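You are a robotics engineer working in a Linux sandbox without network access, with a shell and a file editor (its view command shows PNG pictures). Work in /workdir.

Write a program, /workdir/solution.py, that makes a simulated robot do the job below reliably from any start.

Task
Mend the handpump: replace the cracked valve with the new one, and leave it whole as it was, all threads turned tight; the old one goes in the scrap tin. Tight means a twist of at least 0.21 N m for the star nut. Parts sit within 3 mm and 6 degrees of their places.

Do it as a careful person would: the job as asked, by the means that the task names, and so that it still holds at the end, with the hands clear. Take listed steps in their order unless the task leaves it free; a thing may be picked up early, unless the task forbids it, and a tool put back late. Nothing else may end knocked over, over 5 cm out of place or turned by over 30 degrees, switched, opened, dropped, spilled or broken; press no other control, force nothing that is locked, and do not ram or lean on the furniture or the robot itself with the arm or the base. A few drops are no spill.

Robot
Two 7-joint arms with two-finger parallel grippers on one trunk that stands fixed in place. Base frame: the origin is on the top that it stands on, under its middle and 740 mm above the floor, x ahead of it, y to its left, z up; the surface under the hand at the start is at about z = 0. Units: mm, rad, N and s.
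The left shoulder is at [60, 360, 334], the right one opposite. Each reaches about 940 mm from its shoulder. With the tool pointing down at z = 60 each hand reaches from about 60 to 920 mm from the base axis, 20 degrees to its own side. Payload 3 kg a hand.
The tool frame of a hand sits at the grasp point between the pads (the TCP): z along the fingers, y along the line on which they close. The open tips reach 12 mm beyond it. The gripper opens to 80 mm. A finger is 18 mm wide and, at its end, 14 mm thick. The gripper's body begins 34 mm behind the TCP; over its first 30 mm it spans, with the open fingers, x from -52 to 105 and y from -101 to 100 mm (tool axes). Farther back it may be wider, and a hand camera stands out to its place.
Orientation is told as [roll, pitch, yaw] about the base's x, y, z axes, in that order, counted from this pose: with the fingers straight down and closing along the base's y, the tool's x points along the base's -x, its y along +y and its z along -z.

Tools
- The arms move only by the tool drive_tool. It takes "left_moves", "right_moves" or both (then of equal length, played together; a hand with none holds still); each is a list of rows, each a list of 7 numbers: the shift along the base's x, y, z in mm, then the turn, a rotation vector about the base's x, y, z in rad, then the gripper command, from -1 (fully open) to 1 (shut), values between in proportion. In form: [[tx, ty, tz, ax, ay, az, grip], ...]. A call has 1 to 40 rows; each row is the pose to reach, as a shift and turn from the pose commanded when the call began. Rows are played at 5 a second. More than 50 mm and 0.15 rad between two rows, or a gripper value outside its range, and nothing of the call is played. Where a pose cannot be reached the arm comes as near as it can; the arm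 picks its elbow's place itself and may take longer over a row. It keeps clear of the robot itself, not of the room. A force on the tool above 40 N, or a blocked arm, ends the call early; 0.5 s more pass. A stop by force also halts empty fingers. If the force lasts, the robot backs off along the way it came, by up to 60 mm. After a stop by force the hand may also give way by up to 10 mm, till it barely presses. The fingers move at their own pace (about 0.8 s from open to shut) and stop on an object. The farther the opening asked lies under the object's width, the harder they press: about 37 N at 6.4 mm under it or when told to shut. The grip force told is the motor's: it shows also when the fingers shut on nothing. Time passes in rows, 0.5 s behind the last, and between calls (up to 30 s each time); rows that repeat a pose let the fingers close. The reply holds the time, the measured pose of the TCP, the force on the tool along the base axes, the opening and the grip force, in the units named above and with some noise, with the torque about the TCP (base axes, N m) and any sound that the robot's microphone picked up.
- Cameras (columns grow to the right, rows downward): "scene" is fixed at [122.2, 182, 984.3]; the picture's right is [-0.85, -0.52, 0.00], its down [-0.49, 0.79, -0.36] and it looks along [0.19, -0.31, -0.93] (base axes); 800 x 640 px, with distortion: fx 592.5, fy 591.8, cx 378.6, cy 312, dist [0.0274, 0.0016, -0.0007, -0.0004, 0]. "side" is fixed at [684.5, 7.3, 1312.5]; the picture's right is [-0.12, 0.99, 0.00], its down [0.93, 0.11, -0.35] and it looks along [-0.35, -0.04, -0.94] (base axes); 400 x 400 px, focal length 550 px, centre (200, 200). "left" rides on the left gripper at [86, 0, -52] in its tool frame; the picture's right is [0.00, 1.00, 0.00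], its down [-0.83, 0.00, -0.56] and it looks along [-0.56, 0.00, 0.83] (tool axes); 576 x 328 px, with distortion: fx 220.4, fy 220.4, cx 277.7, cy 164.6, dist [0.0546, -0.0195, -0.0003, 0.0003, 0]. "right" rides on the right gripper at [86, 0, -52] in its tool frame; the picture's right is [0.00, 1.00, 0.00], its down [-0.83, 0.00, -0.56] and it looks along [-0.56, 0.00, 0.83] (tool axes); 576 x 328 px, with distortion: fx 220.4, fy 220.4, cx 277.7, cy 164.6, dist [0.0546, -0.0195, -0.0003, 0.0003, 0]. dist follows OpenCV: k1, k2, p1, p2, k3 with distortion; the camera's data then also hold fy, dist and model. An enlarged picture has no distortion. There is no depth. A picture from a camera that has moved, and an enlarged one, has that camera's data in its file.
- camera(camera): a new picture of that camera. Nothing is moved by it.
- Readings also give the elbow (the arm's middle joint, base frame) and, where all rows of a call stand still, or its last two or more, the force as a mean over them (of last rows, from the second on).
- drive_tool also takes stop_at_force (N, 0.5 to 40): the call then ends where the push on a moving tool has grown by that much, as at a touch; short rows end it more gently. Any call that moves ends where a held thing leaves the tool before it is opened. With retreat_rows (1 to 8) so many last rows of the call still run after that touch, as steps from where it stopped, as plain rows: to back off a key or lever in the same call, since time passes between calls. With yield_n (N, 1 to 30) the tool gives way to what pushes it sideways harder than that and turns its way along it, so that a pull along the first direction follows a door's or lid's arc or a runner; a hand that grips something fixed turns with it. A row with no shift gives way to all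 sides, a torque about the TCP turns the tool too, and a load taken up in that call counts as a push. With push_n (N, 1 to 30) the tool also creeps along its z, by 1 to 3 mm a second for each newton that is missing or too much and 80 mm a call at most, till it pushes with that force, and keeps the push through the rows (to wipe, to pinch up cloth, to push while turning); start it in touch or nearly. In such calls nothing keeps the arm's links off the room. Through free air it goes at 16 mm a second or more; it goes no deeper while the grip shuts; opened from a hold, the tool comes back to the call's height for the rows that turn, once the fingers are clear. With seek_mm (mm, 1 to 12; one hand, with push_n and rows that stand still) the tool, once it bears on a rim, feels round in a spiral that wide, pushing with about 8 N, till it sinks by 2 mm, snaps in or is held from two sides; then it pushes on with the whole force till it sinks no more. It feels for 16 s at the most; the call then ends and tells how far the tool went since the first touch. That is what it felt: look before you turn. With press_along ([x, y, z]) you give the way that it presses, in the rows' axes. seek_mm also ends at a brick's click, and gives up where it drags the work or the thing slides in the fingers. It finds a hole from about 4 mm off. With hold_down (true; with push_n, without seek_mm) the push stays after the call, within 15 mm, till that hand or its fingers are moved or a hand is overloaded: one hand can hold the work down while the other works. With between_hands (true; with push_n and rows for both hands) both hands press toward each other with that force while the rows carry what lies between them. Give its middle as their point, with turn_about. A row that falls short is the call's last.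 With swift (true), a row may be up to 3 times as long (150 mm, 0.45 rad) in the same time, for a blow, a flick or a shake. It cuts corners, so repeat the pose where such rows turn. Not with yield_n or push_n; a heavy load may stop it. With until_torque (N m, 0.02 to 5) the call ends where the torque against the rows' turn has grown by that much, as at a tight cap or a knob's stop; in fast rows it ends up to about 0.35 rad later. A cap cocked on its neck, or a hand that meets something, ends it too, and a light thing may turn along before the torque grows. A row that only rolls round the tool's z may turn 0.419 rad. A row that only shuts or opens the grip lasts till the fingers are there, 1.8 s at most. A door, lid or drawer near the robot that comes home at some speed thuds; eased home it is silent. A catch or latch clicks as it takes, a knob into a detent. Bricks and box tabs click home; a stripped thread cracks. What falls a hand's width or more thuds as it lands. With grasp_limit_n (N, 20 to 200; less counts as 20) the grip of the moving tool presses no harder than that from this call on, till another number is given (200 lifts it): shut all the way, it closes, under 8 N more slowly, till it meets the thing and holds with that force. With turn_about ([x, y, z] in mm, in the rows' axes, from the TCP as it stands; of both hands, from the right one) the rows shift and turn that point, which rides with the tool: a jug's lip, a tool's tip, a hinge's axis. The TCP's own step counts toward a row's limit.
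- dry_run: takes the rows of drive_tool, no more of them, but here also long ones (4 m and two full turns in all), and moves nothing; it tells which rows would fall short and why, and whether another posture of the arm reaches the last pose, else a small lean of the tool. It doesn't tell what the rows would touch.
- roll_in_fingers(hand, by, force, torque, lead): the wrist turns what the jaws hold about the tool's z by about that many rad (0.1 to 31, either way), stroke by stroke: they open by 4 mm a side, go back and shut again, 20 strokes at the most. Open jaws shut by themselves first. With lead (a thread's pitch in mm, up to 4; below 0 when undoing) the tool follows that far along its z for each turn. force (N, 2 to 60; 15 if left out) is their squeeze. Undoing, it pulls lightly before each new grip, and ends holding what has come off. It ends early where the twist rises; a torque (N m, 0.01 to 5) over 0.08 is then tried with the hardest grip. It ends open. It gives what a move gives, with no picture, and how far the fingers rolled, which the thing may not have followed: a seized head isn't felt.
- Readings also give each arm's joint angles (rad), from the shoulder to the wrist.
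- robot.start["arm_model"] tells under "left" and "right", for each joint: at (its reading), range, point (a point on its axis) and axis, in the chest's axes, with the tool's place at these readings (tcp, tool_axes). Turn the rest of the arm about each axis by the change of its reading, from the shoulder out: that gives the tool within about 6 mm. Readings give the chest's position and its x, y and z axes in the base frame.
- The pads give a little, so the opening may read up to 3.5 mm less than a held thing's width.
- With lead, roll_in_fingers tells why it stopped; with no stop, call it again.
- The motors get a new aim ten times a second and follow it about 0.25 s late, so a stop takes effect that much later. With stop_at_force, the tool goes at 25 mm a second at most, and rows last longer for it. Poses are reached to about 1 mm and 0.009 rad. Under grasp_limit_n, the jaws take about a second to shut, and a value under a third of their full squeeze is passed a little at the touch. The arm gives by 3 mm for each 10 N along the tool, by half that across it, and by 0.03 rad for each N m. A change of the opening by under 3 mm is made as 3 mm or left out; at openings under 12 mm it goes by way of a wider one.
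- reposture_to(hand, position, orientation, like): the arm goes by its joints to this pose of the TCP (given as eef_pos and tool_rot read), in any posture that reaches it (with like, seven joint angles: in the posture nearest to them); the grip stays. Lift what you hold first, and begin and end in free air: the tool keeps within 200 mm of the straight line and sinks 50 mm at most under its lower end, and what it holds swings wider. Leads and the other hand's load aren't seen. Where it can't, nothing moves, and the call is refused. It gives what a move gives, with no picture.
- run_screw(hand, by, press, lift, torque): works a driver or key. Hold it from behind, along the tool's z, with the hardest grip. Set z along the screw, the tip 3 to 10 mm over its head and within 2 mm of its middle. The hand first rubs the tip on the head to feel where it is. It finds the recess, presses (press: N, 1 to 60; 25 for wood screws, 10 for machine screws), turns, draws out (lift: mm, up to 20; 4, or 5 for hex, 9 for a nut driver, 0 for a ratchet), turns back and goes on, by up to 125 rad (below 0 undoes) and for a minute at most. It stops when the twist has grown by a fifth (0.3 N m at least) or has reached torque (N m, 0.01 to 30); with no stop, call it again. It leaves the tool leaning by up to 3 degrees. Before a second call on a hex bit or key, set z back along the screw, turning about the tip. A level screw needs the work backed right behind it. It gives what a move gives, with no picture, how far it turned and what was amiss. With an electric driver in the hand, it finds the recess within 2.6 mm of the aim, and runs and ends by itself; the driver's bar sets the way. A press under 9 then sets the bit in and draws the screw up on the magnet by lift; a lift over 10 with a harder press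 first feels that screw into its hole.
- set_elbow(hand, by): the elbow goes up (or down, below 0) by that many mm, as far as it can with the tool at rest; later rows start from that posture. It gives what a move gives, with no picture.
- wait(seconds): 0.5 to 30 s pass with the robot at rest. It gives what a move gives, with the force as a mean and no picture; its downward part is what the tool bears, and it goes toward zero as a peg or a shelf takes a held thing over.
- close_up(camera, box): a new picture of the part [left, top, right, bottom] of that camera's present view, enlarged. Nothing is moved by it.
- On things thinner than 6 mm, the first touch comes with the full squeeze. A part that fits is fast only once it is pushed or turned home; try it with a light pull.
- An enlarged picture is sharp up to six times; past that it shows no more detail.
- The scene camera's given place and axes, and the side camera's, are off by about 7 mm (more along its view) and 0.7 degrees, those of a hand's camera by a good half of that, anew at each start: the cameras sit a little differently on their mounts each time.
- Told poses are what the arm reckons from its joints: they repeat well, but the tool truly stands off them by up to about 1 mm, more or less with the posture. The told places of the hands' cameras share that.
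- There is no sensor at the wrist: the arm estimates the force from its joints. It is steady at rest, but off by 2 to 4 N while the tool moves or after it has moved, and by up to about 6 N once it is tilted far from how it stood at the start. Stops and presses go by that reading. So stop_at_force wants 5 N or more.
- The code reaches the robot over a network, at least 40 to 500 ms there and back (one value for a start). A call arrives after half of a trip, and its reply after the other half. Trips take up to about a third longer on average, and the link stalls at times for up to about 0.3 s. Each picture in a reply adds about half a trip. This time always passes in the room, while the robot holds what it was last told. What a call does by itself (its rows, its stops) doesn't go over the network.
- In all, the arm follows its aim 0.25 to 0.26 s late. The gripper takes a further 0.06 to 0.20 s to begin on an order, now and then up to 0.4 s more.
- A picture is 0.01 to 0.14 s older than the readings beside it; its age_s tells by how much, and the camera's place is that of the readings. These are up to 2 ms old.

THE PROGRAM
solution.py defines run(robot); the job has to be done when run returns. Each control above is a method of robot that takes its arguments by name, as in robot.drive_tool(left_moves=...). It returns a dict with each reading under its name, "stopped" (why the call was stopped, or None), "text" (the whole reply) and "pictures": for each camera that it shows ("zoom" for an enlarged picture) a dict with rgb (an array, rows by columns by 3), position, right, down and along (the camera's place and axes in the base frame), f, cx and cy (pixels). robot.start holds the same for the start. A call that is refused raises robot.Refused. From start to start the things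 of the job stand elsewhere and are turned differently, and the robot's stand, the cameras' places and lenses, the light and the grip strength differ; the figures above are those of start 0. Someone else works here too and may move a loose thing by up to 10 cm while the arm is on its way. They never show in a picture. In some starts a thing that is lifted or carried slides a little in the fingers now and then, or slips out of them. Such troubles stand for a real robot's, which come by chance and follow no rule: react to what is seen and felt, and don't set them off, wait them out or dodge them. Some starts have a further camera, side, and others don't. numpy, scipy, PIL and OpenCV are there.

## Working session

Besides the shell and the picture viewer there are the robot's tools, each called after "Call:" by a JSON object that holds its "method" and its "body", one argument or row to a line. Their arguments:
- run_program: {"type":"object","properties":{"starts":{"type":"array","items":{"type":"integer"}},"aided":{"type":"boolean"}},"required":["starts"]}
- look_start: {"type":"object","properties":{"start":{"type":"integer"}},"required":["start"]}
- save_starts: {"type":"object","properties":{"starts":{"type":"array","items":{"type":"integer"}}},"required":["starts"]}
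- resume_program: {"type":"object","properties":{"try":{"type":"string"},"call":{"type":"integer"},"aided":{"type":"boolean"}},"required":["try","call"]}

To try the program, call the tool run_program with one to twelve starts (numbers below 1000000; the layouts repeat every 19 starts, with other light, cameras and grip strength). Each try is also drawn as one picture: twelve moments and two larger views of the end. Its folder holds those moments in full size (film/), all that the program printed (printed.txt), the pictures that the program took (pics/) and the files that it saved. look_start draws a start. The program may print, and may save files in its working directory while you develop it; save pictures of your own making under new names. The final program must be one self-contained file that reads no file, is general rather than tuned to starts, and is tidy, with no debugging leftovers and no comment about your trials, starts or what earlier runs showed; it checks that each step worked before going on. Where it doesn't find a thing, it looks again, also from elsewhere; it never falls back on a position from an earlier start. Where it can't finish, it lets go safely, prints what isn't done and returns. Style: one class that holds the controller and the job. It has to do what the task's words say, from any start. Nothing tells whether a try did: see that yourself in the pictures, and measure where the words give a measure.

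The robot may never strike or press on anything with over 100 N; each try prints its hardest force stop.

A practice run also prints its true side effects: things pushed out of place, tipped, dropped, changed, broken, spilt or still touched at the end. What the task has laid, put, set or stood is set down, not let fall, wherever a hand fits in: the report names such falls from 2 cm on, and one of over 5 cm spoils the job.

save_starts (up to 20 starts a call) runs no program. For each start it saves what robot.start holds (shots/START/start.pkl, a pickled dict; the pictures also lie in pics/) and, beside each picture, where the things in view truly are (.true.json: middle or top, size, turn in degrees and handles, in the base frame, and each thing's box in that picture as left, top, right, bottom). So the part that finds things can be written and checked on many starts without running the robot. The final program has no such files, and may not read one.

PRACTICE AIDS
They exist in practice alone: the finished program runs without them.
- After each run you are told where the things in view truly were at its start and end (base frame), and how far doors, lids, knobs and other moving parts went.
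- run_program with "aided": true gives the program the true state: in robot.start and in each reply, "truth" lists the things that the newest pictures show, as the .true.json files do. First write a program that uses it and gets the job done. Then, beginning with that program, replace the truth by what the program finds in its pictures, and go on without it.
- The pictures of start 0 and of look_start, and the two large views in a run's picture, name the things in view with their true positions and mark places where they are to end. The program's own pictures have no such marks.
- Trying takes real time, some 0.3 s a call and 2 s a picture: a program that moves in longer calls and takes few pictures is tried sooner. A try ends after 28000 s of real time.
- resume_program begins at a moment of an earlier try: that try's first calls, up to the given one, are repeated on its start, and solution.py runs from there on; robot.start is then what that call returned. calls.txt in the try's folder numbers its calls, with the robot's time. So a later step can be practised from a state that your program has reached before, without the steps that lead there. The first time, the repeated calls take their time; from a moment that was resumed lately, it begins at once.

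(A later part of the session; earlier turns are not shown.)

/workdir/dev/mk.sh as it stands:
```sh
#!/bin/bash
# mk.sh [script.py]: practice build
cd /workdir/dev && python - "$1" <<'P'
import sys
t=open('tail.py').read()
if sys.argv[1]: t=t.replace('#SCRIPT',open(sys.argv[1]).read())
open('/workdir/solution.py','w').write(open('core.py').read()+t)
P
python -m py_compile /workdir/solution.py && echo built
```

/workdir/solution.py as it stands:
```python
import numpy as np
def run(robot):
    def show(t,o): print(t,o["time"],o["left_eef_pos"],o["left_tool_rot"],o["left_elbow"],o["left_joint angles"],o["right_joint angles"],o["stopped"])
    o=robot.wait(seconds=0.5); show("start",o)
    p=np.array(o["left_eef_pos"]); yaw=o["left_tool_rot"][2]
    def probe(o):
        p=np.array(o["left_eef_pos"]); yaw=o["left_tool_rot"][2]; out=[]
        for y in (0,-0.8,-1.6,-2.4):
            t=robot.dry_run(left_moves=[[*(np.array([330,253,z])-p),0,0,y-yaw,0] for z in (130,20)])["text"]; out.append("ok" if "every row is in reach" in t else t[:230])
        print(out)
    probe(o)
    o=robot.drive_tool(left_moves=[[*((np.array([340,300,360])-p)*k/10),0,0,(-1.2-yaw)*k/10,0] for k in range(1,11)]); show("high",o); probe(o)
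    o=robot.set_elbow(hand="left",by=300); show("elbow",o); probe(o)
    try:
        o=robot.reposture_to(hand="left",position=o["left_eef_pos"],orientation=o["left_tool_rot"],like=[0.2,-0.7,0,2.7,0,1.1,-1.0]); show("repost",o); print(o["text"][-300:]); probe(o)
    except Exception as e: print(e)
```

```bash
cd /workdir; sed -n 1100,1510p dev/core.py
```

```text
            options += sorted(group, key=lambda option: option[0])[:60]

        def tightness(at, pose):
            laid = tool_frame(pose) @ held
            apart = distance(put(laid, SKINS[name]), things) if goal == "aside" else FAR
            grips = [(hand, pose)] + ([self.end_grip(name, laid)[1:]] if goal == "aside" and slant(laid) > model["tips"][0] else [])
            return sum(self.crowding(*grip, gap, things) for grip in grips) + (FAR - apart) / 20 if apart > 15 else np.inf
        return cheapest(options, tightness)

    def grasps(self, name, goal):
        """Ways to take a part, best first: (cost, hand, pose, height, width, the best poses to put it at the goal)."""
        at, model, options, sequels = self.where[name], SHAPES[name], [], {}
        spots = self.spots(name, middle(model, at))[:16] if goal == "aside" else None
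        tilts = [(0, tilt) for tilt in (np.arange(-60, 61, 7.5) if slant(at) > 0.1 else (0, 12.5, 25))]
        if slant(at) < 0.1 and name != "barrel":
            tilts += [(2.5, tilt) for tilt in (36, 50, -25, -36, -50)]
        for (rank, (height, width)), (yaw, roll), (cost, tilt) in itertools.product(enumerate(model["grips"]), jaw_lines(at), tilts):
            pose = pad_pose(put(at, [0, 0, height]), yaw, rad(tilt), roll)
            cost += 1.5 * min(rank, 2) + 8 * abs(turn(yaw, 0, roll)[:, 1] @ at[:3, 0]) * (name == "barrel")
            options += [(cost + self.strain(hand, pose), hand, pose, height, width, []) for hand in SIDE]

        def further_cost(hand, pose, height, width, ends):
            held = np.linalg.inv(tool_frame(pose)) @ at
            if distance(jaw_sweep(width), [(model, held)]) < 2.5 or distance(PALM, [(model, held)]) < 6:
                return np.inf
            cost = self.crowding(hand, pose, min(80, width + 22), self.things(name))
            if cost == np.inf:
                return cost
            key = (hand, height, round(pose[3]), round(upright_tilt(held) / 0.13), round(2 * held[1, 0]) * (name == "barrel"))
            if key not in sequels:
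                sequels[key] = list(itertools.islice(self.placings(hand, name, held, width, pose, goal, spots), 4))
            ends += [end for total, _, end in sequels[key] if total < sequels[key][0][0] + 3]
            return cost + (sequels[key][0][0] if ends else np.inf)
        return cheapest(options, further_cost)

    def can_go_on(self, hand, way, pose, ends):
        """Whether the arm, having gone the way to the pose, can go on to one of the end poses."""
        return any(IN_REACH in self.dry_run(hand, way + [pose, pose + 100 * UP, end + 80 * UP, end]) for end in ends)

    def pick(self, name, goal):
        """Takes a part and lifts it, after two looks at it; returns without it if it is not where it was."""
        at, above = self.where[name], 70 if name == "barrel" else 110
        plans = (itertools.islice(self.grasps(name, plan), 150) for plan in dict.fromkeys((goal, "aside")))
        for _, hand, pose, height, width, ends in itertools.chain.from_iterable(plans):
            self.make_way_for(hand)
            way = self.route(hand, backed(pose, above), [pose])
            if way and (slant(at) < 0.3 or self.can_go_on(hand, way, pose, ends)):
                break
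        else:
            self.push_out(name)
            raise RuntimeError("no hand could take the %s where it lay" % name)
        self.travel(hand, backed(pose, above), way)
        views = []
        for length in (above, 40):
            self.arrive(hand, backed(pose, length), gap=min(80, width + 22))
            views += self.close_views(hand, name, self.where[name])
            if not self.confirm(name, views):
                self.move(hand, backed(pose, above))
                del self.where[name]
                return
            new = self.where[name]
            shift = put(new, [0, 0, height]) - put(at, [0, 0, height])
            if np.linalg.norm(shift) > 8 or new[:3, 2] @ at[:3, 2] < 0.98 or new[:3, 0] @ at[:3, 0] < 0.8:
                return
            spin = wrap(heading(new) - heading(at)) if name == "barrel" and slant(at) < 0.1 else 0
            pose, at = pose + [*shift, spin, 0, 0], new
        del self.where[name]
        self.arrive(hand, backed(pose, 35), pose, gently=True)
        if abs(self.grip(hand, 0) - width + 1) > (4 if slant(at) < 0.1 else 9):
            raise RuntimeError("the jaws did not shut on the " + name)
        self.load[hand] = name, gripped(pose, at, height), width
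        rise = 44 if slant(at) < 0.1 else 30 + 0.9 * SHAPES[name]["size"]
        if not self.move(hand, pose + rise * UP, step=6, rest=2):
            del self.load[hand]
            raise RuntimeError("the %s does not lift" % name)
        self.check_load(hand, pose[4] - upright_tilt(self.load[hand][1]) if name == "barrel" else 0)

    def best_push(self, hand, name, at):
        """(cost, hand, opening, first pose, last pose) of the roomiest push of a part toward the open, with one finger."""
        points, things = put(at, SKINS[name][::2]), self.things(name)
        centre, top = middle(SHAPES[name], at) * [1, 1, 0], points[:, 2].max()

        def stroke(x):
            way, side, height, finger, *angles = x
            local = (points[points[:, 2] > height - 6] - centre) @ turn(way)
            point = centre + turn(way) @ [local[:, 0].min() - 17, side * local[:, 1].max(), height]
            first = pad_pose(point + finger * turn(*angles)[:, 1], *angles)
            return max(4, 2 * abs(finger) - 14), first, first + [*55 * turn(way)[:, 0], 0, 0, 0]

        def cost(x):
            (gap, first, last), way = stroke(x), turn(x[0])[:, 0]
            poses = [*np.linspace(last, first, 4), *(backed(pose, length) for pose in (first, last) for length in (20, 45, 70))]
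            tips = finger_points(gap)
            room = min(self.room(poses, PALM, things), self.room(poses, tips, things) + 2,
                       self.room(poses[3:5], tips, [(SHAPES[name], at)]) + 3, self.wrist_room(hand, [first, last]) - WRIST + 6)
            passage = distance(np.vstack([points + length * way for length in (12, 20, 28, 35)]), things)
            return (20 * max(0, 4 - room, -3 * passage) + max(0, 10 - room) + 5 * abs(x[1])
                    + min(50, self.strain(hand, first)) - self.elbow_room(name, frame(70 * way) @ at) / 3)
        bounds = [(-4, 4), (-0.7, 0.7), (7, max(8, top - 4)), (-47, 47), sorted(SIDE[hand] * rad([140, -230])), (-0.9, 0.7), (-0.35, 0.35)]
        best = differential_evolution(cost, bounds, maxiter=40, popsize=15, tol=0, seed=self.rng, polish=False)
        return best.fun, hand, *stroke(best.x)

    def push_out(self, name):
        """Pushes a part away from what hems it in."""
        for cost, hand, gap, first, last in sorted(self.best_push(hand, name, self.where[name]) for hand in SIDE):
            self.make_way_for(hand)
            way = cost < 70 and self.route(hand, backed(first, 70), [first, last])
            if way:
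                self.travel(hand, backed(first, 70), way)
                self.grip(hand, gap)
                self.arrive(hand, first, gently=True)
                end = last if self.move(hand, last, **GENTLY) else first
                self.arrive(hand, end, backed(end, 70), gently=True)
                break
        del self.where[name]

    def place(self, hand, goal):
        """Carries the held part to the goal, or aside if it cannot go there as it is held, and sets it down."""
        name, held, width = self.load[hand]
        model, way = SHAPES[name], None
        self.make_way_for(hand)
        for goal in dict.fromkeys((goal, "aside")):
            spots = self.spots(name, self.pose[hand]) if goal == "aside" else None
            above = {"aside": 24, "tin": 60, "pump": 26 if name.endswith("nut") else 44}[goal]
            for _, at, pose in self.placings(hand, name, held, width, self.pose[hand], goal, spots):
                way = self.route(hand, pose + above * UP, [pose])
                if way:
                    break
            if way:
                break
        else:
            raise RuntimeError("there is no way to put down the " + name)
        self.travel(hand, pose + above * UP, way)
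        if goal == "tin":
            if not self.confirm("tin", [self.view(hand)]):
                del self.where["tin"]
                return
            at = self.target(name, goal)
            if np.linalg.norm(at[:2, 3] - pose[:2]) > 25:
                return
        for attempt in range(3):
            pose = self.line_up(hand, at, pose, above, goal == "pump")
            high = self.touch_down(hand, pose)
            if goal == "pump" and high > 2.8 and (attempt or name.endswith("nut")):
                high = self.feel_in(hand, pose)
            if -3.5 < high < 2.8 or goal != "pump" and high < 9 + model["size"] / 5:
                break
            self.move(hand, self.pose[hand] + 16 * UP, pose + above * UP, step=8)
        else:
            self.refusals[name] = True
            raise RuntimeError("the %s does not go down into its place" % name)
        if name.endswith("nut") and goal == "pump":
            self.catch_thread(hand)
        else:
            self.let_go(hand)

    def line_up(self, hand, at, pose, above, exact):
        """Looks at the load and brings it right over its place; returns the pose that sets it down."""
        for _ in range(3):
            before = upright_tilt(self.load[hand][1])
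            self.check_load(hand)
            name, held, _ = self.load[hand]
            swing = wrap(upright_tilt(held) - before)
            if abs(swing) > 0.2:
                raise RuntimeError("the %s has swung in the fingers" % name)
            yaw, tilt, roll = pose[3:] + [0, swing, 0]
            if name == "barrel" and exact:
                yaw += wrap(heading(at) - heading(tool_frame([0, 0, 0, yaw, tilt]) @ held))
            pose = holding_pose(SHAPES[name], held, at[:3, 3], yaw, tilt, roll)
            moved = np.abs((pose + above * UP - self.pose[hand]) * [1, 1, 0.3, 60, 60, 60]).max()
            self.move(hand, pose + above * UP, step=8, rest=1)
            if moved < 2 or not exact:
                break
        return pose

    def feel_in(self, hand, pose):
        """Feels round for the hole with a part that bears on a rim; returns its height above the pose, if it is over it."""
        self.play(hand, [(self.pose[hand], 0)] * 2, push_n=8, seek_mm=4, press_along=[0, 0, -1])
        self.take_reading(hand)
        off = self.pose[hand] - pose
        return off[2] if np.hypot(*off[:2]) < 6 else FAR

    def let_go(self, hand):
        """Opens the hand, draws it off, and looks whether the part stands as it was put."""
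        name, held, width = self.load.pop(hand)
        at = tool_frame(self.pose[hand]) @ held
        self.grip(hand, clear_gap(name, width))
        self.where[name], views = self.levelled(name, at), []
        for length in (45, 50):
            self.move(hand, backed(self.pose[hand], length), rest=1, **GENTLY)
            views += self.close_views(hand, name, at)
        if not self.confirm(name, views):
            del self.where[name]
        self.unwind(hand)

    def recover(self, trouble=None):
        """Looks how the loads sit now; opens and raises each hand that holds nothing and is low."""
        if trouble:
            print("Trouble: %s." % trouble)
        for hand in SIDE:
            self.mishaps.append((hand, self.pose[hand]))
            if hand in self.load:
                self.check_load(hand)
            elif self.pose[hand][2] < 300:
                self.grip(hand, min(80, max(self.gap(hand) + 12, 45)))
                for _ in range(3):
                    if self.room([backed(self.pose[hand], 40)], PALM) > 3:
                        self.move(hand, backed(self.pose[hand], 40), **GENTLY)
                self.unwind(hand)

    def bring(self, name, goal):
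        """Gets a part aside, into the tin or onto the pump, whatever becomes of it on the way."""
        self.refusals, self.mishaps = {}, []
        for _ in range(36):
            hand = next((hand for hand, load in self.load.items() if load[0] == name), None)
            try:
                missing = [other for other in ("tin", name)[:1 if hand else 2] if other not in self.where]
                if missing:
                    self.find(*missing)
                elif hand:
                    self.place(hand, "aside" if self.refusals.pop(name, False) else goal)
                elif name in self.threaded or self.has_arrived(name, goal):
                    return
                else:
                    self.pick(name, goal)
            except (RuntimeError, self.robot.Refused) as trouble:
                self.recover(trouble)
        raise RuntimeError("the %s could not be put in its place" % name)

    # ------------------------------------------------------------ the nuts

    def nut_pose(self, hand, rise, yaw):
        """The pose that holds a nut that stands so far up its stud."""
        return pad_pose(put(self.home(hand + " nut"), [0, 0, NUT["grips"][0][0] + rise]), yaw, NUT_TILT)

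    def stroke(self, hand, rise, start, end, squeeze=0):
        """Steps that let go of the nut at the end yaw, swing back, take it and turn it to there."""
        arc = [self.nut_pose(hand, rise, yaw) for yaw in np.linspace(start, end, 4)]
        return [(pose, 39) for pose in arc[::-1] + arc[:1]] + [(pose, squeeze) for pose in arc + arc[-1:]]

    def work(self, hand, steps):
        """Plays strokes. After a stop it lets go and returns gently to their last pose."""
        if self.play(hand, steps, swift=True):
            return True
        self.grip(hand, 42)
        self.move(hand, steps[-1][0], step=5)
        return False

    def is_fast(self, hand):
        """Whether the held nut resists a light pull."""
        pose = self.pose[hand]
        self.move(hand, pose + 2.8 * UP, rest=2)
        fast = self.tool(hand)[2, 3] - pose[2] < 1.7 or self.now[hand + "_wrist_force"][2] < -4.5
        if fast:
            self.move(hand, pose)
        return fast

    def sight_nut(self, hand):
        """Comes down to above a nut, with looks at the pump that set the camera and the arm's reckoning right."""
        name, views = hand + " nut", [view for view in self.overview if view["hand"] == hand]
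        over = self.nut_pose(hand, 160, np.mean(self.swing(hand)))
        self.grip(hand, 60)
        for pose in (over + [0, 0, 0, SIDE[hand] * 0.8, -NUT_TILT, 0], over + [0, 0, 0, -SIDE[hand] * 0.5, -NUT_TILT, 0], over - 115 * UP):
            if self.go(hand, pose):
                self.move(hand, pose)
                views += [self.view(hand)] + [view for view in [self.view(hand, middle(NUT, self.home(name)), 45)] if view]
                seen = self.calibrate(hand, views, self.where["base"])
                if len(self.threaded) == 2:
                    self.note_pump(frame([*seen[:2, 3], 0], seen[:3, :3]))
                shift = (self.home(name) - seen @ np.linalg.inv(self.where["base"]) @ self.home(name))[:3, 3]
                self.shift[hand] += shift
                self.take_reading(hand, frame(shift) @ self.aim[hand])
                for view in views:
                    view["tool"], view["eye"] = frame(shift) @ view["tool"], frame(shift) @ view["eye"]

    def undo(self, hand):
        """Turns a nut off its stud and ends holding it."""
        name, (clockwise, anticlockwise) = hand + " nut", self.swing(hand)
        self.make_way_for(hand)
        self.sight_nut(hand)
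        self.travel(hand, self.nut_pose(hand, 40, (clockwise + anticlockwise) / 2))
        self.arrive(hand, self.nut_pose(hand, 25, clockwise), self.nut_pose(hand, 0, clockwise), gap=46, gently=True)
        if abs(self.grip(hand, 0) - 30) > 3:
            raise RuntimeError("the jaws did not shut on the " + name)
        self.move(hand, *[self.nut_pose(hand, 0, yaw) for yaw in np.linspace(clockwise, anticlockwise, 7)[1:]])
        done = 1
        while self.gap(hand) > 35 or self.is_fast(hand):
            if done > 2 * STROKES:
                raise RuntimeError("the %s does not come off" % name)
            count = int(np.clip(STROKES - 2 - done, 1, 4))
            self.work(hand, [step for k in range(done + 1, done + count + 1)
                             for step in self.stroke(hand, THREAD * min(1, k / STROKES), clockwise, anticlockwise)])
            done += count
        self.threaded.remove(name)
        del self.where[name]
        pose = self.nut_pose(hand, THREAD, anticlockwise)
        self.load[hand] = name, np.linalg.inv(tool_frame(pose)) @ self.target(name, "pump"), 31
        try:
            self.move(hand, pose + 14 * UP, step=4)
            self.move(hand, self.nut_pose(hand, 30, (clockwise + anticlockwise) / 2) + [0, 18 * SIDE[hand], 0, 0, 0, 0], step=15)
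        except RuntimeError as trouble:
            self.recover(trouble)

    def catch_thread(self, hand):
        """Turns the nut that bears on its stud, under a light push, till it resists a pull."""
        name, (clockwise, anticlockwise) = self.load.pop(hand)[0], self.swing(hand)
        centre = self.home(name)[:3, 3]
        pose = self.pose[hand] - 1.5 * UP
        arc = [np.array([*(centre + turn(angle) @ (pose[:3] - centre)), pose[3] + angle, *pose[4:]]) for angle in np.linspace(0, -STROKE, 7)]
        self.move(hand, *arc, arc[-1] + 1.5 * UP)
        for _ in range(10):
            if self.gap(hand) < 35 and self.is_fast(hand):
                self.threaded.add(name)
                self.where[name] = self.target(name, "pump")
                return
            self.move(hand, self.nut_pose(hand, THREAD, clockwise), step=2)
            steps = self.stroke(hand, THREAD, anticlockwise, clockwise)
            self.work(hand, steps[:6] + [(pose - 1.5 * UP, gap) for pose, gap in steps[5:]] + steps[-1:])
            if self.gap(hand) < 25:
                raise RuntimeError("the %s has fallen off its stud" % name)
        self.load[hand] = name, np.linalg.inv(tool_frame(self.pose[hand])) @ self.target(name, "pump"), 31
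        self.refusals[name] = True
        self.move(hand, self.pose[hand] + 20 * UP, step=4)
        raise RuntimeError("the %s does not catch its thread" % name)

    def twist(self, hand):
        return -float(self.tool(hand)[:3, 2] @ self.now[hand + "_wrist_torque"]) / np.cos(NUT_TILT)

    def tighten(self, hand):
        """Runs a started nut down with a light grip, then turns it by small steps till it is tight."""
        name, (clockwise, anticlockwise) = hand + " nut", self.swing(hand)
        self.grip(hand, 39)
        self.move(hand, self.nut_pose(hand, THREAD, clockwise), step=3)
        for done in range(1, STROKES - 4, 4):
            self.work(hand, [step for k in range(done + 1, done + 5)
                             for step in self.stroke(hand, THREAD * (1 - k / STROKES), anticlockwise, clockwise, 27)])
        twists = [0.0]
        for _ in range(24):
            self.work(hand, self.stroke(hand, 0, anticlockwise, clockwise)[:5])
            for yaw in np.linspace(anticlockwise, clockwise, 5)[1:]:
                self.grip(hand, 0)
                self.move(hand, self.nut_pose(hand, 0, yaw), rest=1)
                held = self.twist(hand)
                self.grip(hand, 39)
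                twists.append(held - self.twist(hand))
                if min(twists[-2:]) > TIGHT and np.mean(twists[-2:]) > TIGHT + TWIST_ERROR:
                    return self.leave_nut(hand)
        raise RuntimeError("the %s does not come tight" % name)

    def leave_nut(self, hand):
        """Draws the hand off a tight nut and looks whether that is down on the flange."""
        name, yaw = hand + " nut", np.mean(self.swing(hand))
        self.grip(hand, 46)
        self.move(hand, self.nut_pose(hand, 0, yaw), self.nut_pose(hand, 40, yaw), step=12, rest=1)
        at = self.where[name] = self.home(name)
        views, lift = self.close_views(hand, name, at), 3 * UP[None]
        at, share = self.refine(name, views, self.match(name, self.weighed(name, views, at), [at], lift)[0][2], lift)
        if share > 0.4 and at[2, 3] > NUT_Z + 2:
            raise RuntimeError("the %s is tight before it is down" % name)

    # ------------------------------------------------------------ the job

    def steps(self):
        yield "finding the things", self.survey
        for hand in SIDE:
            yield "undoing the %s nut" % hand, lambda hand=hand: self.undo(hand)
            yield "laying the %s nut aside" % hand, lambda hand=hand: self.bring(hand + " nut", "aside")
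        yield "lifting off the barrel", lambda: self.bring("barrel", "aside")
        yield "putting the cracked valve in the tin", self.scrap_valve
        yield "seating the new valve", lambda: self.bring("new valve", "pump")
        yield "putting the barrel back", lambda: self.bring("barrel", "pump")
        for hand in SIDE:
            yield "starting the %s nut" % hand, lambda hand=hand: self.bring(hand + " nut", "pump")
            yield "tightening the %s nut" % hand, lambda hand=hand: self.tighten(hand)

    def scrap_valve(self):
        self.where["old valve"] = self.home("old valve")
        self.bring("old valve", "tin")

    def mend(self):
        steps = list(self.steps())
        try:
            while steps:
                steps[0][1]()
                print("Done: %s." % steps.pop(0)[0])
        except (RuntimeError, self.robot.Refused) as trouble:
            print("Stopped: %s. Not done: %s." % (trouble, "; ".join(text for text, _ in steps)))
        self.clear_away()

    def clear_away(self):
        """Sets down what is still held and takes the hands out of the way."""
        for action in (self.lay_aside, self.lay_down_here, lambda hand: self.recover(), self.stand_by):
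            for hand in SIDE:
                try:
                    action(hand)
                except (RuntimeError, self.robot.Refused) as trouble:
                    print("While clearing away: %s." % trouble)

    def lay_aside(self, hand):
        if hand in self.load:
            self.place(hand, "aside")

    def lay_down_here(self, hand):
        if hand in self.load:
            self.move(hand, self.pose[hand] * (1 - UP), step=5, stop_at_force=10)
            self.let_go(hand)


def run(robot):
    Mender(robot).mend()
```

```bash
cd /workdir; cat dev/tail.py; echo ------; cat dev/s_small.py; echo -----; cat dev/sm.py; echo ----; cat dev/ds.py
```

```text
# ================================================================ practice only
import pickle, time, traceback, copy
TRUE = {"barrel": "pump barrel", "old valve": "cracked valve", "new valve": "new valve", "left nut": "star nut",
        "right nut": "star nut", "tin": "scrap tin", "pump": "pump barrel", "base": "pump barrel", "leaflet": "leaflet"}


def brief(at):
    return "%s h%.1f s%.1f" % (at[:3, 3].round(1).tolist(), np.degrees(heading(at)), np.degrees(slant(at)))


class Spy:
    def __init__(self, robot):
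        self.r, self.start, self.Refused, self.t, self.cpu = robot, robot.start, robot.Refused, 0, time.process_time()
        self.n = 0

    def __getattr__(self, name):
        def call(**kw):
            cpu = time.process_time() - self.cpu
            if cpu > 2.5:
                print("   cpu %.1f" % cpu)
            out = getattr(self.r, name)(**kw)
            self.n += 1
            self.last = out
            self.t, self.cpu = out.get("time", self.t), time.process_time()
            if name == "reposture_to":
                print("   #%d REPOSTURE" % self.n, kw["hand"], out["stopped"], out[kw["hand"] + "_eef_pos"])
            if name == "dry_run" and "every row is in reach" not in out["text"]:
                print("   dry:", out["text"][:60], "...", out["text"][-90:].replace("\n", " "))
            if name != "dry_run" and (out.get("stopped") or "sound" in out.get("text", "").lower() or "seek_mm" in kw):
                hand = "left" if "left_moves" in kw else "right"
                print("   #%d t%.0f %s stop: %s | F %s | %s" % (self.n, self.t, hand, (out.get("stopped") or "")[:90].replace("the force on the tool changed by as much as was asked", "touch")[:75], out.get(hand + "_wrist_force"),
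                      [l for l in out["text"].split("\n") if "sound" in l.lower() or "seek" in l.lower() or "felt" in l.lower()]))
            return out
        return call


class Dev(Mender):
    def __init__(self, robot):
        self.pics, self.cases, self.shares = [], [], []
        super().__init__(Spy(robot))

    def say(self, *text):
        print("#%d t%.0f" % (self.robot.n, self.robot.t), *text)

    def view(self, hand, point=None, radius=0.0):
        view = super().view(hand, point, radius)
        if view:
            view["id"] = len(self.pics)
            self.pics.append(dict(hand=hand, pic=self.robot.last["pictures"][hand if point is None else "zoom"], tool=view["tool"],
                                  gap=self.gap(hand), load=view["load"], truth=self.robot.last.get("truth", []), call=self.robot.n))
        return view

    def case(self, kind, views, **more):
        self.cases.append(copy.deepcopy(dict(kind=kind, views=[v["id"] for v in views], where=self.where, load=self.load,
                                             mount=self.mount, shift=self.shift, threaded=self.threaded, pose=self.pose, call=self.robot.n, **more)))
        return self.cases[-1]

    def error(self, name, at):
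        seen = [t for p in self.pics[-3:] for t in p["truth"] if t["name"] == TRUE[name]]
        if not seen or name == "leaflet":
            return ""
        model = SHAPES["barrel" if name in ("pump", "base") else name]
        centre = put(at, model["middle"] * [0, 0, 1] + ([-20.5, 0, 0] if model is BARREL else 0) + np.array([0, 0, 54 * (name in ("pump", "base"))]))
        seen = [t for t in self.pics[-1]["truth"] if t["name"] == TRUE[name]] or seen
        t = min(seen, key=lambda t: np.linalg.norm(centre - t["centre"]))
        return "err %s true yaw %s tilt %s" % ((centre - t["centre"]).round(1).tolist(), t.get("yaw"), t.get("tilt"))

    def calibrate(self, hand, views, pump=None):
        case = self.case("calibrate", views, hand=hand, pump=pump)
        at = case["out"] = super().calibrate(hand, views, pump)
        self.say("calibrate", hand, (np.linalg.inv(CAMERA) @ self.mount[hand])[:3, 3].round(1), np.degrees(cv2.Rodrigues((np.linalg.inv(CAMERA) @ self.mount[hand])[:3, :3])[0].ravel()).round(2), "shift", self.shift[hand].round(1),
                 *([brief(at), self.error("pump", at)] if pump is not None else []))
        return at

    def rough_places(self, name, views):
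        case = self.case("rough", views, name=name)
        found = case["out"] = super().rough_places(name, views)
        self.say("rough", name, [brief(at) for at in found[:2]])
        return found

    def exact_place(self, name, views, rough):
        case = self.case("exact", views, name=name, rough=rough)
        at, share = case["out"] = super().exact_place(name, views, rough)
        self.say("exact", name, len(views), brief(at), "share %.2f" % share, self.error(name, at))
        return at, share

    def refine(self, *args, **kw):
        at, share = super().refine(*args, **kw)
        self.shares.append(round(float(share), 2))
        return at, share

    def confirm(self, name, views):
        case = self.case("confirm", views, name=name)
        self.shares = []
        ok = super().confirm(name, views)
        case["out"] = ok, self.where[name]
        self.say("confirm", name, ok, brief(self.where[name]), self.shares, self.error(name, self.where[name]))
        return ok

    def check_load(self, hand, *args, **kw):
        case, n, before = self.case("load", [], hand=hand, args=args), len(self.pics), self.load[hand][1]
        self.shares = []
        out = super().check_load(hand, *args, **kw)
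        case["views"], case["out"] = list(range(n, len(self.pics))), self.load[hand][1]
        name, held, _ = self.load[hand]
        tool = tool_frame(self.pose[hand])
        self.say("load", name, brief(tool @ held), "moved", ((tool @ held)[:3, 3] - (tool @ before)[:3, 3]).round(1), self.shares, self.error(name, tool @ held))
        return out

    def travel(self, hand, goal, way=None):
        self.say("travel", hand, goal[:3].round(), np.degrees(goal[3:]).round(), "via", [p[:3].round().tolist() for p in (way or [])[:-1]])
        return super().travel(hand, goal, way)

    def unwind(self, hand):
        j = np.array(self.now[hand + "_joint angles"])
        if j[5] < 0.15 or np.abs(j[[0, 2, 4]]).max() > 2.5:
            self.say("unwind", hand, j.round(1), self.pose[hand][:3].round())
        return super().unwind(hand)

    def touch_down(self, hand, pose):
        high = super().touch_down(hand, pose)
        self.say("touch_down high %.1f" % high, self.now[hand + "_wrist_force"])
        return high

    def feel_in(self, hand, pose):
        high = super().feel_in(hand, pose)
        self.say("feel_in high %.1f" % high, (self.pose[hand] - pose)[:2].round(1), self.now["text"][:300])
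        return high

    def is_fast(self, hand):
        fast = super().is_fast(hand)
        print("fast" if fast else "FREE", end=" ")
        return fast

    def twist(self, hand):
        value = super().twist(hand)
        print("%.2f" % value, end=" " if self.gap(hand) < 35 else " | ")
        return value

    def dump(self):
        pickle.dump(dict(pics=self.pics, cases=self.cases, table=self.table_tone, mount=self.mount), open("rec.pkl", "wb"))


def script(job):
    job.mend()

#SCRIPT

def run(robot):
    job = Dev(robot)
    try:
        script(job)
    except Exception:
        print("FAILED", traceback.format_exc())
    finally:
        job.say("end")
        job.dump()
        print("\n" * 3000)
------
class Dev(Dev):
    drops = {}

    def travel(self, hand, goal, way=None):
        name = self.load[hand][0] if hand in self.load else None
        if not self.drops.get(name):
            return super().travel(hand, goal, way)
        share, way = self.drops[name].pop(), way or self.route(hand, goal)
        if share < 0:
            for x, y, yaw, tilt in itertools.product((350, 300, 400), (330, 280, 400), (60, 90, 120, 30), (-80, 80)):
                pose = np.array([x, y * SIDE[hand], 80 if tilt < 0 else 115, -SIDE[hand] * rad(yaw), rad(tilt), 0])
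                if self.room([pose * (1 - UP) + 20 * UP], ring(70, 0), self.things()) < -50 or distance(ring(60, 10, *pose[:2]), self.things()) < 15 or self.room([pose], PALM) < 5:
                    continue
                far = self.route(hand, pose)
                if far:
                    super().travel(hand, pose, far)
                    self.say("DROP flip", name, hand, pose[:3].round())
                    self.grip(hand, self.load.pop(hand)[2] + 14)
                    self.robot.wait(seconds=2.5)
                    raise RuntimeError("dropped")
            share = 0.5
        path = trace([self.pose[hand], *way], 25, 0.135)
        k = max(0, min(int(share * len(path)), len(path) - 3))
        width = self.load.pop(hand)[2]
        self.say("DROP", name, hand, path[k][:3].round(), "to", goal[:3].round())
        self.play(hand, [(p, 0) for p in path[:k]] + [(p, width + 8) for p in path[k:k + 4]])
        self.robot.wait(seconds=1.5)
        raise RuntimeError("dropped")

    def push_out(self, name):
        self.say("PUSH", name, brief(self.where[name]))
        return super().push_out(name)

    def loosen(self, hand):
        cw, acw = self.swing(hand)
        self.make_way_for(hand)
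        self.travel(hand, self.nut_pose(hand, 40, cw))
        self.move(hand, self.nut_pose(hand, 0, cw), gap=46, step=5, rest=2)
        print("LOOSEN", hand)
        self.twist(hand)
        self.grip(hand, 0)
        self.twist(hand)
        for a in np.cumsum([4] * 12):
            self.move(hand, self.nut_pose(hand, 0, cw + rad(a)), rest=2)
            self.twist(hand)
        self.grip(hand, 46)
        self.twist(hand)
        self.move(hand, self.nut_pose(hand, 40, cw), step=10)



def script(job):
    rng = np.random.default_rng(int(abs(job.now["left_eef_pos"][0] * 10)))
    u = rng.uniform
    drops = {"laying the right": ("right nut", [u(0, 0.7)]), "laying the left": ("left nut", [-1]), "putting the cracked": ("old valve", [u(0.1, 0.9)]),
             "seating": ("new valve", [u(0.5, 1), -1]), "starting the right": ("right nut", [u(0.2, 1)]), "starting the left": ("left nut", [u(0.7, 1)])}
    for text, act in job.steps():
        n = job.robot.n
        for key, (name, shares) in drops.items():
            if text.startswith(key):
                job.drops[name] = shares
        try:
            act()
            print("Done: %s. (%d calls)" % (text, job.robot.n - n))
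        except RuntimeError as trouble:
            print("Stopped: %s: %s" % (text, trouble))
            break
    for hand in SIDE:
        if hand + " nut" in job.threaded and not job.load:
            job.loosen(hand)
            print()
    job.clear_away()
-----
# sm.py RUNPREFIX: notable lines of each try
import sys,glob,re
for d in sorted(sum((glob.glob(f'/workdir/runs/{p}*') for p in sys.argv[1:]),[]),key=lambda s:(s.split('/')[-1][:3],int(s.split('start')[-1]))):
    L=[l for l in open(d+'/printed.txt').read().split('\n') if l.strip()]
    out=[];dry=0;found=False;last=None;rep=0
    for l in L:
        l=re.sub(r' +',' ',l.replace('np.float64','')); k=None
        n=re.match(r' ?#(\d+)',l); n='#'+n.group(1) if n else ''
        if 'finding the things' in l and 'Done' in l: found=True
        if ' dry:' in l: dry+=1
        elif re.search('Trouble|Stopped|FAILED|Error|While clearing',l): k=l[l.find('Trouble') if 'Trouble' in l else 0:][:130]
        elif 'confirm' in l and 'False' in l: k=l[:60]+l[l.find('err'):][:25]
        elif 'exact' in l and (found or float(re.search(r'share ([\d.]+)',l).group(1))<0.5): k=l[:140]
        elif ' load ' in l:
            mv=[float(x) for x in re.search(r'moved \[([^\]]*)\]',l).group(1).split()]; sh=max(float(x) for x in re.findall(r'\[([\d., ]+)\]',l[l.find('moved'):])[-1].split(',')) if re.search(r'\] \[[\d., ]+\]',l) else 0
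            sh=max(eval(re.search(r'\] (\[[\d., ]+\])',l).group(1)))
            if max(map(abs,mv))>2.5 or sh<0.6: k='%s slide %s %s sh %.2f %s'%(n,l.split(' load ')[1].split(' [')[0],mv,sh,re.search(r' s[\d.]+',l).group(0))
        elif 'touch_down high' in l and abs(float(l.split('high ')[1].split()[0]))>2.5: k=n+' high '+l.split('high ')[1].split()[0]
        elif 'feel_in' in l: k=n+' feel'+l.split('feel_in')[1].split('time')[0]
        elif ' stop: ' in l and 'touch' not in l and 'it sank' not in l: k=l[:150]
        elif ' | ' in l and 'stop' not in l and re.match(r'-?\d',l):
            t=[float(p.split()[0])-float(p.split()[1]) for p in l.split(' | ')[:-1]]; k='tw(%d) '%len(t)+' '.join('%.2f'%x for x in t[-3:])+(' '+l[l.find('Stopped'):][:100] if 'Stopped' in l else '')
        if k:
            if k==last: rep+=1
            else: out.append(k.strip())
            last=k
    print('==',d.split('/')[-1],'dry',dry,'done',sum(l.count('Done:') for l in L),L[-1][-12:],'|',' ; '.join(out[:40]))
----
# ds.py RUNPREFIX: story of each drop test
import sys,glob,re,os
for d in sorted(sum((glob.glob(f'/workdir/runs/{p}*') for p in sys.argv[1:]),[]),key=lambda s:int(s.split('start')[-1])):
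    out=[];seen=False
    for l in open(d+'/printed.txt'):
        l=re.sub(r' +',' ',l.strip().replace('np.float64','')); n=re.search(r'#(\d+)',l); n='#'+n.group(1) if n else ''; k=None
        if 'DROP' in l: k='\n  %s DROP %s:'%(n,l.split('DROP ')[1].split(' [')[0])
        elif 'PUSH' in l: k='PUSH'
        elif 'REPOSTURE' in l: k='REPOST'
        elif ' exact ' in l and seen:
            sh=float(re.search(r'share ([\d.]+)',l).group(1)); e=re.search(r'err \[([^\]]*)\]',l); e=max(abs(float(x)) for x in e.group(1).split(',')) if e else -1
            if sh>0.68: k='(s%d/%s %.2f e%d)'%(float(re.search(r' s([\d.]+)',l).group(1)),l.split('tilt ')[-1][:3].strip() if 'tilt' in l else '?',sh,e)
        elif re.search('Trouble|Stopped|Error|While clearing',l) and 'dropped' not in l: k=n+l[l.find('Trouble')+9 if 'Trouble' in l else 0:].replace('the ','')[:32]+';'
        elif 'confirm' in l and 'False' in l: k=n+' unconf;'
        elif 'Done:' in l and seen and 'undoing' not in l: k='OK'+l[l.rfind('('):].replace(' calls','')
        elif ' load ' in l and not re.search(r' s[0-4]\.\d ',l): k='L%d'%float(re.search(r' s([\d.]+)',l).group(1))
        elif ' stop: ' in l and 'touch' not in l and 'it sank' not in l: k=n+' '+l.split('): ')[-1][:50].replace('the force on the tool passed its ','').split('|')[0]
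        if 'Done: finding' in l: seen=True
        if k and (not out or out[-1]!=k): out.append(k)
    W=int(os.environ.get('W',300)); print('==',d.split('/')[-1],'\n'.join(p if len(p)<W else p[:W-60]+' … '+p[-55:] for p in ' '.join(out).split('\n')))
```

```bash
cd /workdir; cp dev/core.py dev/core_031.py; dev/mk.sh
```

```text
built
```

Call:
{"method": "run_program", "body": {
  "starts": [3002,3003,3004,3005,3006,3007,3008,3009,3010,3011,3012,3013]
}}

```text
start 3002: the program ran to its end; ended at 1129 s after 443 calls; force stops 0; side effects: none; picture: runs/031_start3002/film.png
truly, at the start (base frame, mm): new valve middle [228.0, 130.0, 11.0], turned -91.0 degrees; pump barrel middle [358.0, -50.0, 122.0], turned -90.0 degrees; star nut middle [378.0, 22.0, 72.0], turned -90.0 degrees; star nut middle [378.0, -122.0, 72.0], turned -90.0 degrees; pump scrap top [314.0, -205.0, 4.0], turned 117.0 degrees; leaflet middle [615.0, -1.0, 133.0], turned -90.0 degrees; clay pot middle [678.0, -610.0, 43.0], turned -90.0 degrees; scrap tin middle [314.0, -205.0, 15.0], turned 117.0 degrees
truly, at the end (base frame, mm): new valve middle [378.0, -50.0, 61.0], turned -95.0 degrees; pump barrel middle [359.0, -51.0, 122.0], turned -91.0 degrees; star nut middle [378.0, 22.0, 72.0], turned -84.0 degrees; star nut middle [378.0, -122.0, 72.0], turned -99.0 degrees; cracked valve middle [314.0, -204.0, 15.0], turned -90.0 degrees; pump scrap top [314.0, -205.0, 4.0], turned 117.0 degrees; clay pot middle [678.0, -610.0, 43.0], turned -90.0 degrees

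start 3003: the program ran to its end; ended at 1173 s after 523 calls; force stops 0; side effects: none; picture: runs/031_start3003/film.png
truly, at the start (base frame, mm): new valve middle [275.0, 189.0, 11.0], turned 95.0 degrees; pump barrel middle [259.0, 50.0, 122.0], turned -90.0 degrees; star nut middle [278.0, 122.0, 72.0], turned -90.0 degrees; star nut middle [278.0, -22.0, 72.0], turned -90.0 degrees; cracked valve middle [278.0, 50.0, 61.0], turned -90.0 degrees; pump scrap top [251.0, -158.0, 4.0], turned -4.0 degrees; leaflet middle [542.0, -11.0, 133.0], turned -85.0 degrees; twine spool middle [598.0, 590.0, 36.0], turned -90.0 degrees; scrap tin middle [251.0, -158.0, 15.0], turned -4.0 degrees; clay pot middle [578.0, -510.0, 43.0], turned -90.0 degrees
truly, at the end (base frame, mm): new valve middle [278.0, 49.0, 61.0], turned 79.0 degrees; pump barrel middle [258.0, 51.0, 122.0], turned -90.0 degrees; star nut middle [278.0, 122.0, 72.0], turned -54.0 degrees; star nut middle [278.0, -22.0, 72.0], turned -68.0 degrees; cracked valve middle [250.0, -156.0, 15.0], turned -75.0 degrees; pump scrap top [251.0, -158.0, 4.0], turned -4.0 degrees; clay pot middle [578.0, -510.0, 43.0], turned -90.0 degrees; twine spool middle [598.0, 590.0, 36.0], turned -90.0 degrees

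start 3004: the program ran to its end; ended at 1073 s after 434 calls; force stops 0; side effects: none; picture: runs/031_start3004/film.png
truly, at the start (base frame, mm): new valve middle [43.0, 208.0, 11.0], turned -123.0 degrees; pump barrel middle [258.0, 50.0, 122.0], turned -90.0 degrees; star nut middle [278.0, 122.0, 72.0], turned -90.0 degrees; star nut middle [278.0, -22.0, 72.0], turned -90.0 degrees; pump scrap top [250.0, -149.0, 4.0], turned 158.0 degrees; leaflet middle [527.0, 95.0, 133.0], turned -100.0 degrees; twine spool middle [598.0, 590.0, 36.0], turned -90.0 degrees
truly, at the end (base frame, mm): new valve middle [278.0, 50.0, 61.0], turned -117.0 degrees; pump barrel middle [258.0, 51.0, 122.0], turned -90.0 degrees; star nut middle [278.0, 122.0, 72.0], turned -59.0 degrees; star nut middle [278.0, -22.0, 72.0], turned -36.0 degrees; cracked valve middle [249.0, -150.0, 15.0], turned -91.0 degrees; pump scrap top [250.0, -149.0, 4.0], turned 158.0 degrees; clay pot middle [578.0, -510.0, 43.0], turned -90.0 degrees; twine spool middle [598.0, 590.0, 36.0], turned -90.0 degrees

start 3005: the program ran to its end; ended at 1117 s after 442 calls; force stops 0; side effects: none; picture: runs/031_start3005/film.png
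truly, at the start (base frame, mm): new valve middle [209.0, 155.0, 11.0], turned 101.0 degrees; pump barrel middle [359.0, 100.0, 122.0], turned -90.0 degrees; star nut middle [378.0, 172.0, 72.0], turned -90.0 degrees; star nut middle [378.0, 28.0, 72.0], turned -90.0 degrees; cracked valve middle [378.0, 100.0, 61.0], turned -90.0 degrees; pump scrap top [373.0, -108.0, 4.0], turned 34.0 degrees; leaflet middle [655.0, -31.0, 133.0], turned -95.0 degrees; scrap tin middle [373.0, -108.0, 15.0], turned 34.0 degrees; twine spool middle [698.0, 640.0, 36.0], turned -90.0 degrees
truly, at the end (base frame, mm): new valve middle [378.0, 99.0, 61.0], turned 91.0 degrees; pump barrel middle [358.0, 101.0, 122.0], turned -90.0 degrees; star nut middle [378.0, 172.0, 72.0], turned -97.0 degrees; star nut middle [378.0, 28.0, 72.0], turned -90.0 degrees; cracked valve middle [374.0, -109.0, 15.0], turned -89.0 degrees; pump scrap top [373.0, -108.0, 4.0], turned 34.0 degrees; clay pot middle [678.0, -460.0, 43.0], turned -90.0 degrees; twine spool middle [698.0, 640.0, 36.0], turned -90.0 degrees

start 3006: the program ran to its end; ended at 1066 s after 464 calls; force stops 0; side effects: none; picture: runs/031_start3006/film.png
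truly, at the start (base frame, mm): new valve middle [152.0, 251.0, 11.0], turned 152.0 degrees; pump barrel middle [358.0, 50.0, 122.0], turned -90.0 degrees; star nut middle [378.0, 122.0, 72.0], turned -90.0 degrees; star nut middle [378.0, -22.0, 72.0], turned -90.0 degrees; cracked valve middle [378.0, 50.0, 61.0], turned -90.0 degrees; pump scrap top [348.0, -165.0, 4.0], turned -68.0 degrees; leaflet middle [617.0, 188.0, 133.0], turned -101.0 degrees; scrap tin middle [348.0, -165.0, 15.0], turned -68.0 degrees
truly, at the end (base frame, mm): new valve middle [379.0, 49.0, 61.0], turned 160.0 degrees; pump barrel middle [359.0, 49.0, 122.0], turned -90.0 degrees; star nut middle [378.0, 122.0, 72.0], turned -90.0 degrees; star nut middle [378.0, -22.0, 72.0], turned -90.0 degrees; cracked valve middle [346.0, -164.0, 15.0], turned -94.0 degrees; pump scrap top [348.0, -165.0, 4.0], turned -68.0 degrees; clay pot middle [678.0, -510.0, 43.0], turned -90.0 degrees; twine spool middle [698.0, 590.0, 36.0], turned -90.0 degrees; leaflet middle [617.0, 188.0, 133.0], turned -101.0 degrees

start 3007: the program ran to its end; ended at 1138 s after 480 calls; force stops 0; side effects: none; picture: runs/031_start3007/film.png
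truly, at the start (base frame, mm): new valve middle [284.0, 216.0, 11.0], turned -25.0 degrees; pump barrel middle [308.0, 0.0, 122.0], turned -90.0 degrees; star nut middle [328.0, 72.0, 72.0], turned -90.0 degrees; star nut middle [328.0, -72.0, 72.0], turned -90.0 degrees; cracked valve middle [328.0, 0.0, 61.0], turned -90.0 degrees; pump scrap top [379.0, -169.0, 4.0], turned -66.0 degrees; leaflet middle [578.0, -112.0, 133.0], turned -93.0 degrees; scrap tin middle [379.0, -169.0, 15.0], turned -66.0 degrees; twine spool middle [648.0, 540.0, 36.0], turned -90.0 degrees; clay pot middle [628.0, -560.0, 43.0], turned -90.0 degrees
truly, at the end (base frame, mm): new valve middle [328.0, -1.0, 61.0], turned -31.0 degrees; pump barrel middle [308.0, 0.0, 122.0], turned -90.0 degrees; star nut middle [328.0, 72.0, 72.0], turned -66.0 degrees; star nut middle [328.0, -72.0, 72.0], turned -58.0 degrees; cracked valve middle [380.0, -168.0, 15.0], turned -90.0 degrees; pump scrap top [379.0, -169.0, 4.0], turned -66.0 degrees; clay pot middle [628.0, -560.0, 43.0], turned -90.0 degrees; twine spool middle [648.0, 540.0, 36.0], turned -90.0 degrees

start 3008: the program ran to its end; ended at 1171 s after 486 calls; force stops 0; side effects: none; picture: runs/031_start3008/film.png
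truly, at the start (base frame, mm): new valve middle [195.0, 169.0, 11.0], turned 12.0 degrees; pump barrel middle [258.0, 0.0, 122.0], turned -90.0 degrees; star nut middle [278.0, 72.0, 72.0], turned -90.0 degrees; star nut middle [278.0, -72.0, 72.0], turned -90.0 degrees; cracked valve middle [278.0, 0.0, 61.0], turned -90.0 degrees; pump scrap top [268.0, -186.0, 4.0], turned 174.0 degrees; leaflet middle [490.0, -115.0, 133.0], turned -80.0 degrees; scrap tin middle [268.0, -186.0, 15.0], turned 174.0 degrees
truly, at the end (base frame, mm): new valve middle [278.0, 0.0, 61.0], turned 19.0 degrees; pump barrel middle [259.0, 0.0, 122.0], turned -90.0 degrees; star nut middle [278.0, 72.0, 72.0], turned -97.0 degrees; star nut middle [278.0, -72.0, 72.0], turned -70.0 degrees; cracked valve middle [266.0, -188.0, 15.0], turned -105.0 degrees; pump scrap top [268.0, -186.0, 4.0], turned 174.0 degrees; clay pot middle [578.0, -560.0, 43.0], turned -90.0 degrees; twine spool middle [598.0, 540.0, 36.0], turned -90.0 degrees

start 3009: the program ran to its end; ended at 1039 s after 442 calls; force stops 0; side effects: none; picture: runs/031_start3009/film.png
truly, at the start (base frame, mm): new valve middle [387.0, 225.0, 11.0], turned 63.0 degrees; pump barrel middle [358.0, -50.0, 122.0], turned -90.0 degrees; star nut middle [378.0, 22.0, 72.0], turned -90.0 degrees; star nut middle [378.0, -122.0, 72.0], turned -90.0 degrees; pump scrap top [276.0, -214.0, 4.0], turned 167.0 degrees; leaflet middle [604.0, -82.0, 133.0], turned -85.0 degrees; scrap tin middle [276.0, -214.0, 15.0], turned 167.0 degrees; twine spool middle [698.0, 490.0, 36.0], turned -90.0 degrees
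truly, at the end (base frame, mm): new valve middle [378.0, -50.0, 61.0], turned 62.0 degrees; pump barrel middle [359.0, -49.0, 122.0], turned -90.0 degrees; star nut middle [378.0, 22.0, 72.0], turned -106.0 degrees; star nut middle [378.0, -122.0, 72.0], turned -117.0 degrees; cracked valve middle [279.0, -212.0, 15.0], turned -90.0 degrees; pump scrap top [276.0, -214.0, 4.0], turned 167.0 degrees; clay pot middle [678.0, -610.0, 43.0], turned -90.0 degrees; twine spool middle [698.0, 490.0, 36.0], turned -90.0 degrees

start 3010: the program ran to its end; ended at 1040 s after 457 calls; force stops 0; side effects: none; picture: runs/031_start3010/film.png
truly, at the start (base frame, mm): new valve middle [247.0, 265.0, 11.0], turned 166.0 degrees; pump barrel middle [308.0, 100.0, 122.0], turned -90.0 degrees; star nut middle [328.0, 172.0, 72.0], turned -90.0 degrees; star nut middle [328.0, 28.0, 72.0], turned -90.0 degrees; cracked valve middle [328.0, 100.0, 61.0], turned -90.0 degrees; pump scrap top [302.0, -85.0, 4.0], turned -75.0 degrees; leaflet middle [576.0, 148.0, 133.0], turned -95.0 degrees; twine spool middle [648.0, 640.0, 36.0], turned -90.0 degrees; scrap tin middle [302.0, -85.0, 15.0], turned -75.0 degrees
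truly, at the end (base frame, mm): new valve middle [329.0, 100.0, 61.0], turned 124.0 degrees; pump barrel middle [309.0, 101.0, 122.0], turned -90.0 degrees; star nut middle [328.0, 172.0, 72.0], turned -76.0 degrees; star nut middle [328.0, 28.0, 72.0], turned -65.0 degrees; cracked valve middle [303.0, -87.0, 15.0], turned -91.0 degrees; pump scrap top [302.0, -85.0, 4.0], turned -75.0 degrees; clay pot middle [628.0, -460.0, 43.0], turned -90.0 degrees; twine spool middle [648.0, 640.0, 36.0], turned -90.0 degrees

start 3011: the program ran to its end; ended at 1063 s after 442 calls; force stops 0; side effects: none; picture: runs/031_start3011/film.png
truly, at the start (base frame, mm): new valve middle [336.0, 233.0, 11.0], turned 161.0 degrees; pump barrel middle [358.0, 0.0, 122.0], turned -90.0 degrees; star nut middle [378.0, 72.0, 72.0], turned -90.0 degrees; star nut middle [378.0, -72.0, 72.0], turned -90.0 degrees; cracked valve middle [378.0, 0.0, 61.0], turned -90.0 degrees; pump scrap top [316.0, -182.0, 4.0], turned -99.0 degrees; leaflet middle [587.0, 10.0, 133.0], turned -96.0 degrees; twine spool middle [698.0, 540.0, 36.0], turned -90.0 degrees; clay pot middle [678.0, -560.0, 43.0], turned -90.0 degrees
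truly, at the end (base frame, mm): new valve middle [378.0, -1.0, 61.0], turned 158.0 degrees; pump barrel middle [358.0, 0.0, 122.0], turned -90.0 degrees; star nut middle [378.0, 72.0, 72.0], turned -77.0 degrees; star nut middle [378.0, -72.0, 72.0], turned -120.0 degrees; cracked valve middle [316.0, -181.0, 15.0], turned -90.0 degrees; pump scrap top [316.0, -182.0, 4.0], turned -99.0 degrees; clay pot middle [678.0, -560.0, 43.0], turned -90.0 degrees

start 3012: the program ran to its end; ended at 1122 s after 455 calls; force stops 0; side effects: none; picture: runs/031_start3012/film.png
truly, at the start (base frame, mm): new valve middle [233.0, 226.0, 11.0], turned -139.0 degrees; pump barrel middle [258.0, 50.0, 122.0], turned -90.0 degrees; star nut middle [278.0, 122.0, 72.0], turned -90.0 degrees; star nut middle [278.0, -22.0, 72.0], turned -90.0 degrees; cracked valve middle [278.0, 50.0, 61.0], turned -90.0 degrees; pump scrap top [281.0, -228.0, 4.0], turned -127.0 degrees; leaflet middle [486.0, 110.0, 133.0], turned -92.0 degrees; scrap tin middle [281.0, -228.0, 15.0], turned -127.0 degrees
truly, at the end (base frame, mm): new valve middle [279.0, 50.0, 61.0], turned -168.0 degrees; pump barrel middle [259.0, 51.0, 122.0], turned -90.0 degrees; star nut middle [278.0, 122.0, 72.0], turned -88.0 degrees; star nut middle [278.0, -22.0, 72.0], turned -67.0 degrees; cracked valve middle [280.0, -229.0, 15.0], turned -90.0 degrees; pump scrap top [281.0, -228.0, 4.0], turned -127.0 degrees; clay pot middle [578.0, -510.0, 43.0], turned -90.0 degrees; twine spool middle [598.0, 590.0, 36.0], turned -90.0 degrees

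start 3013: the program ran to its end; ended at 1335 s after 475 calls; force stops 0; side effects: none; picture: runs/031_start3013/film.png
truly, at the start (base frame, mm): new valve middle [287.0, 167.0, 11.0], turned -10.0 degrees; pump barrel middle [359.0, 50.0, 122.0], turned -90.0 degrees; star nut middle [378.0, 122.0, 72.0], turned -90.0 degrees; star nut middle [378.0, -22.0, 72.0], turned -90.0 degrees; pump scrap top [291.0, -135.0, 4.0], turned -77.0 degrees; leaflet middle [600.0, -6.0, 133.0], turned -95.0 degrees; scrap tin middle [291.0, -135.0, 15.0], turned -77.0 degrees; twine spool middle [698.0, 590.0, 36.0], turned -90.0 degrees
truly, at the end (base frame, mm): new valve middle [378.0, 50.0, 61.0], turned -18.0 degrees; pump barrel middle [359.0, 51.0, 122.0], turned -90.0 degrees; star nut middle [378.0, 122.0, 72.0], turned -87.0 degrees; star nut middle [378.0, -22.0, 72.0], turned -61.0 degrees; cracked valve middle [290.0, -134.0, 15.0], turned -94.0 degrees; pump scrap top [291.0, -135.0, 4.0], turned -77.0 degrees; clay pot middle [678.0, -510.0, 43.0], turned -90.0 degrees; twine spool middle [698.0, 590.0, 36.0], turned -90.0 degrees
```

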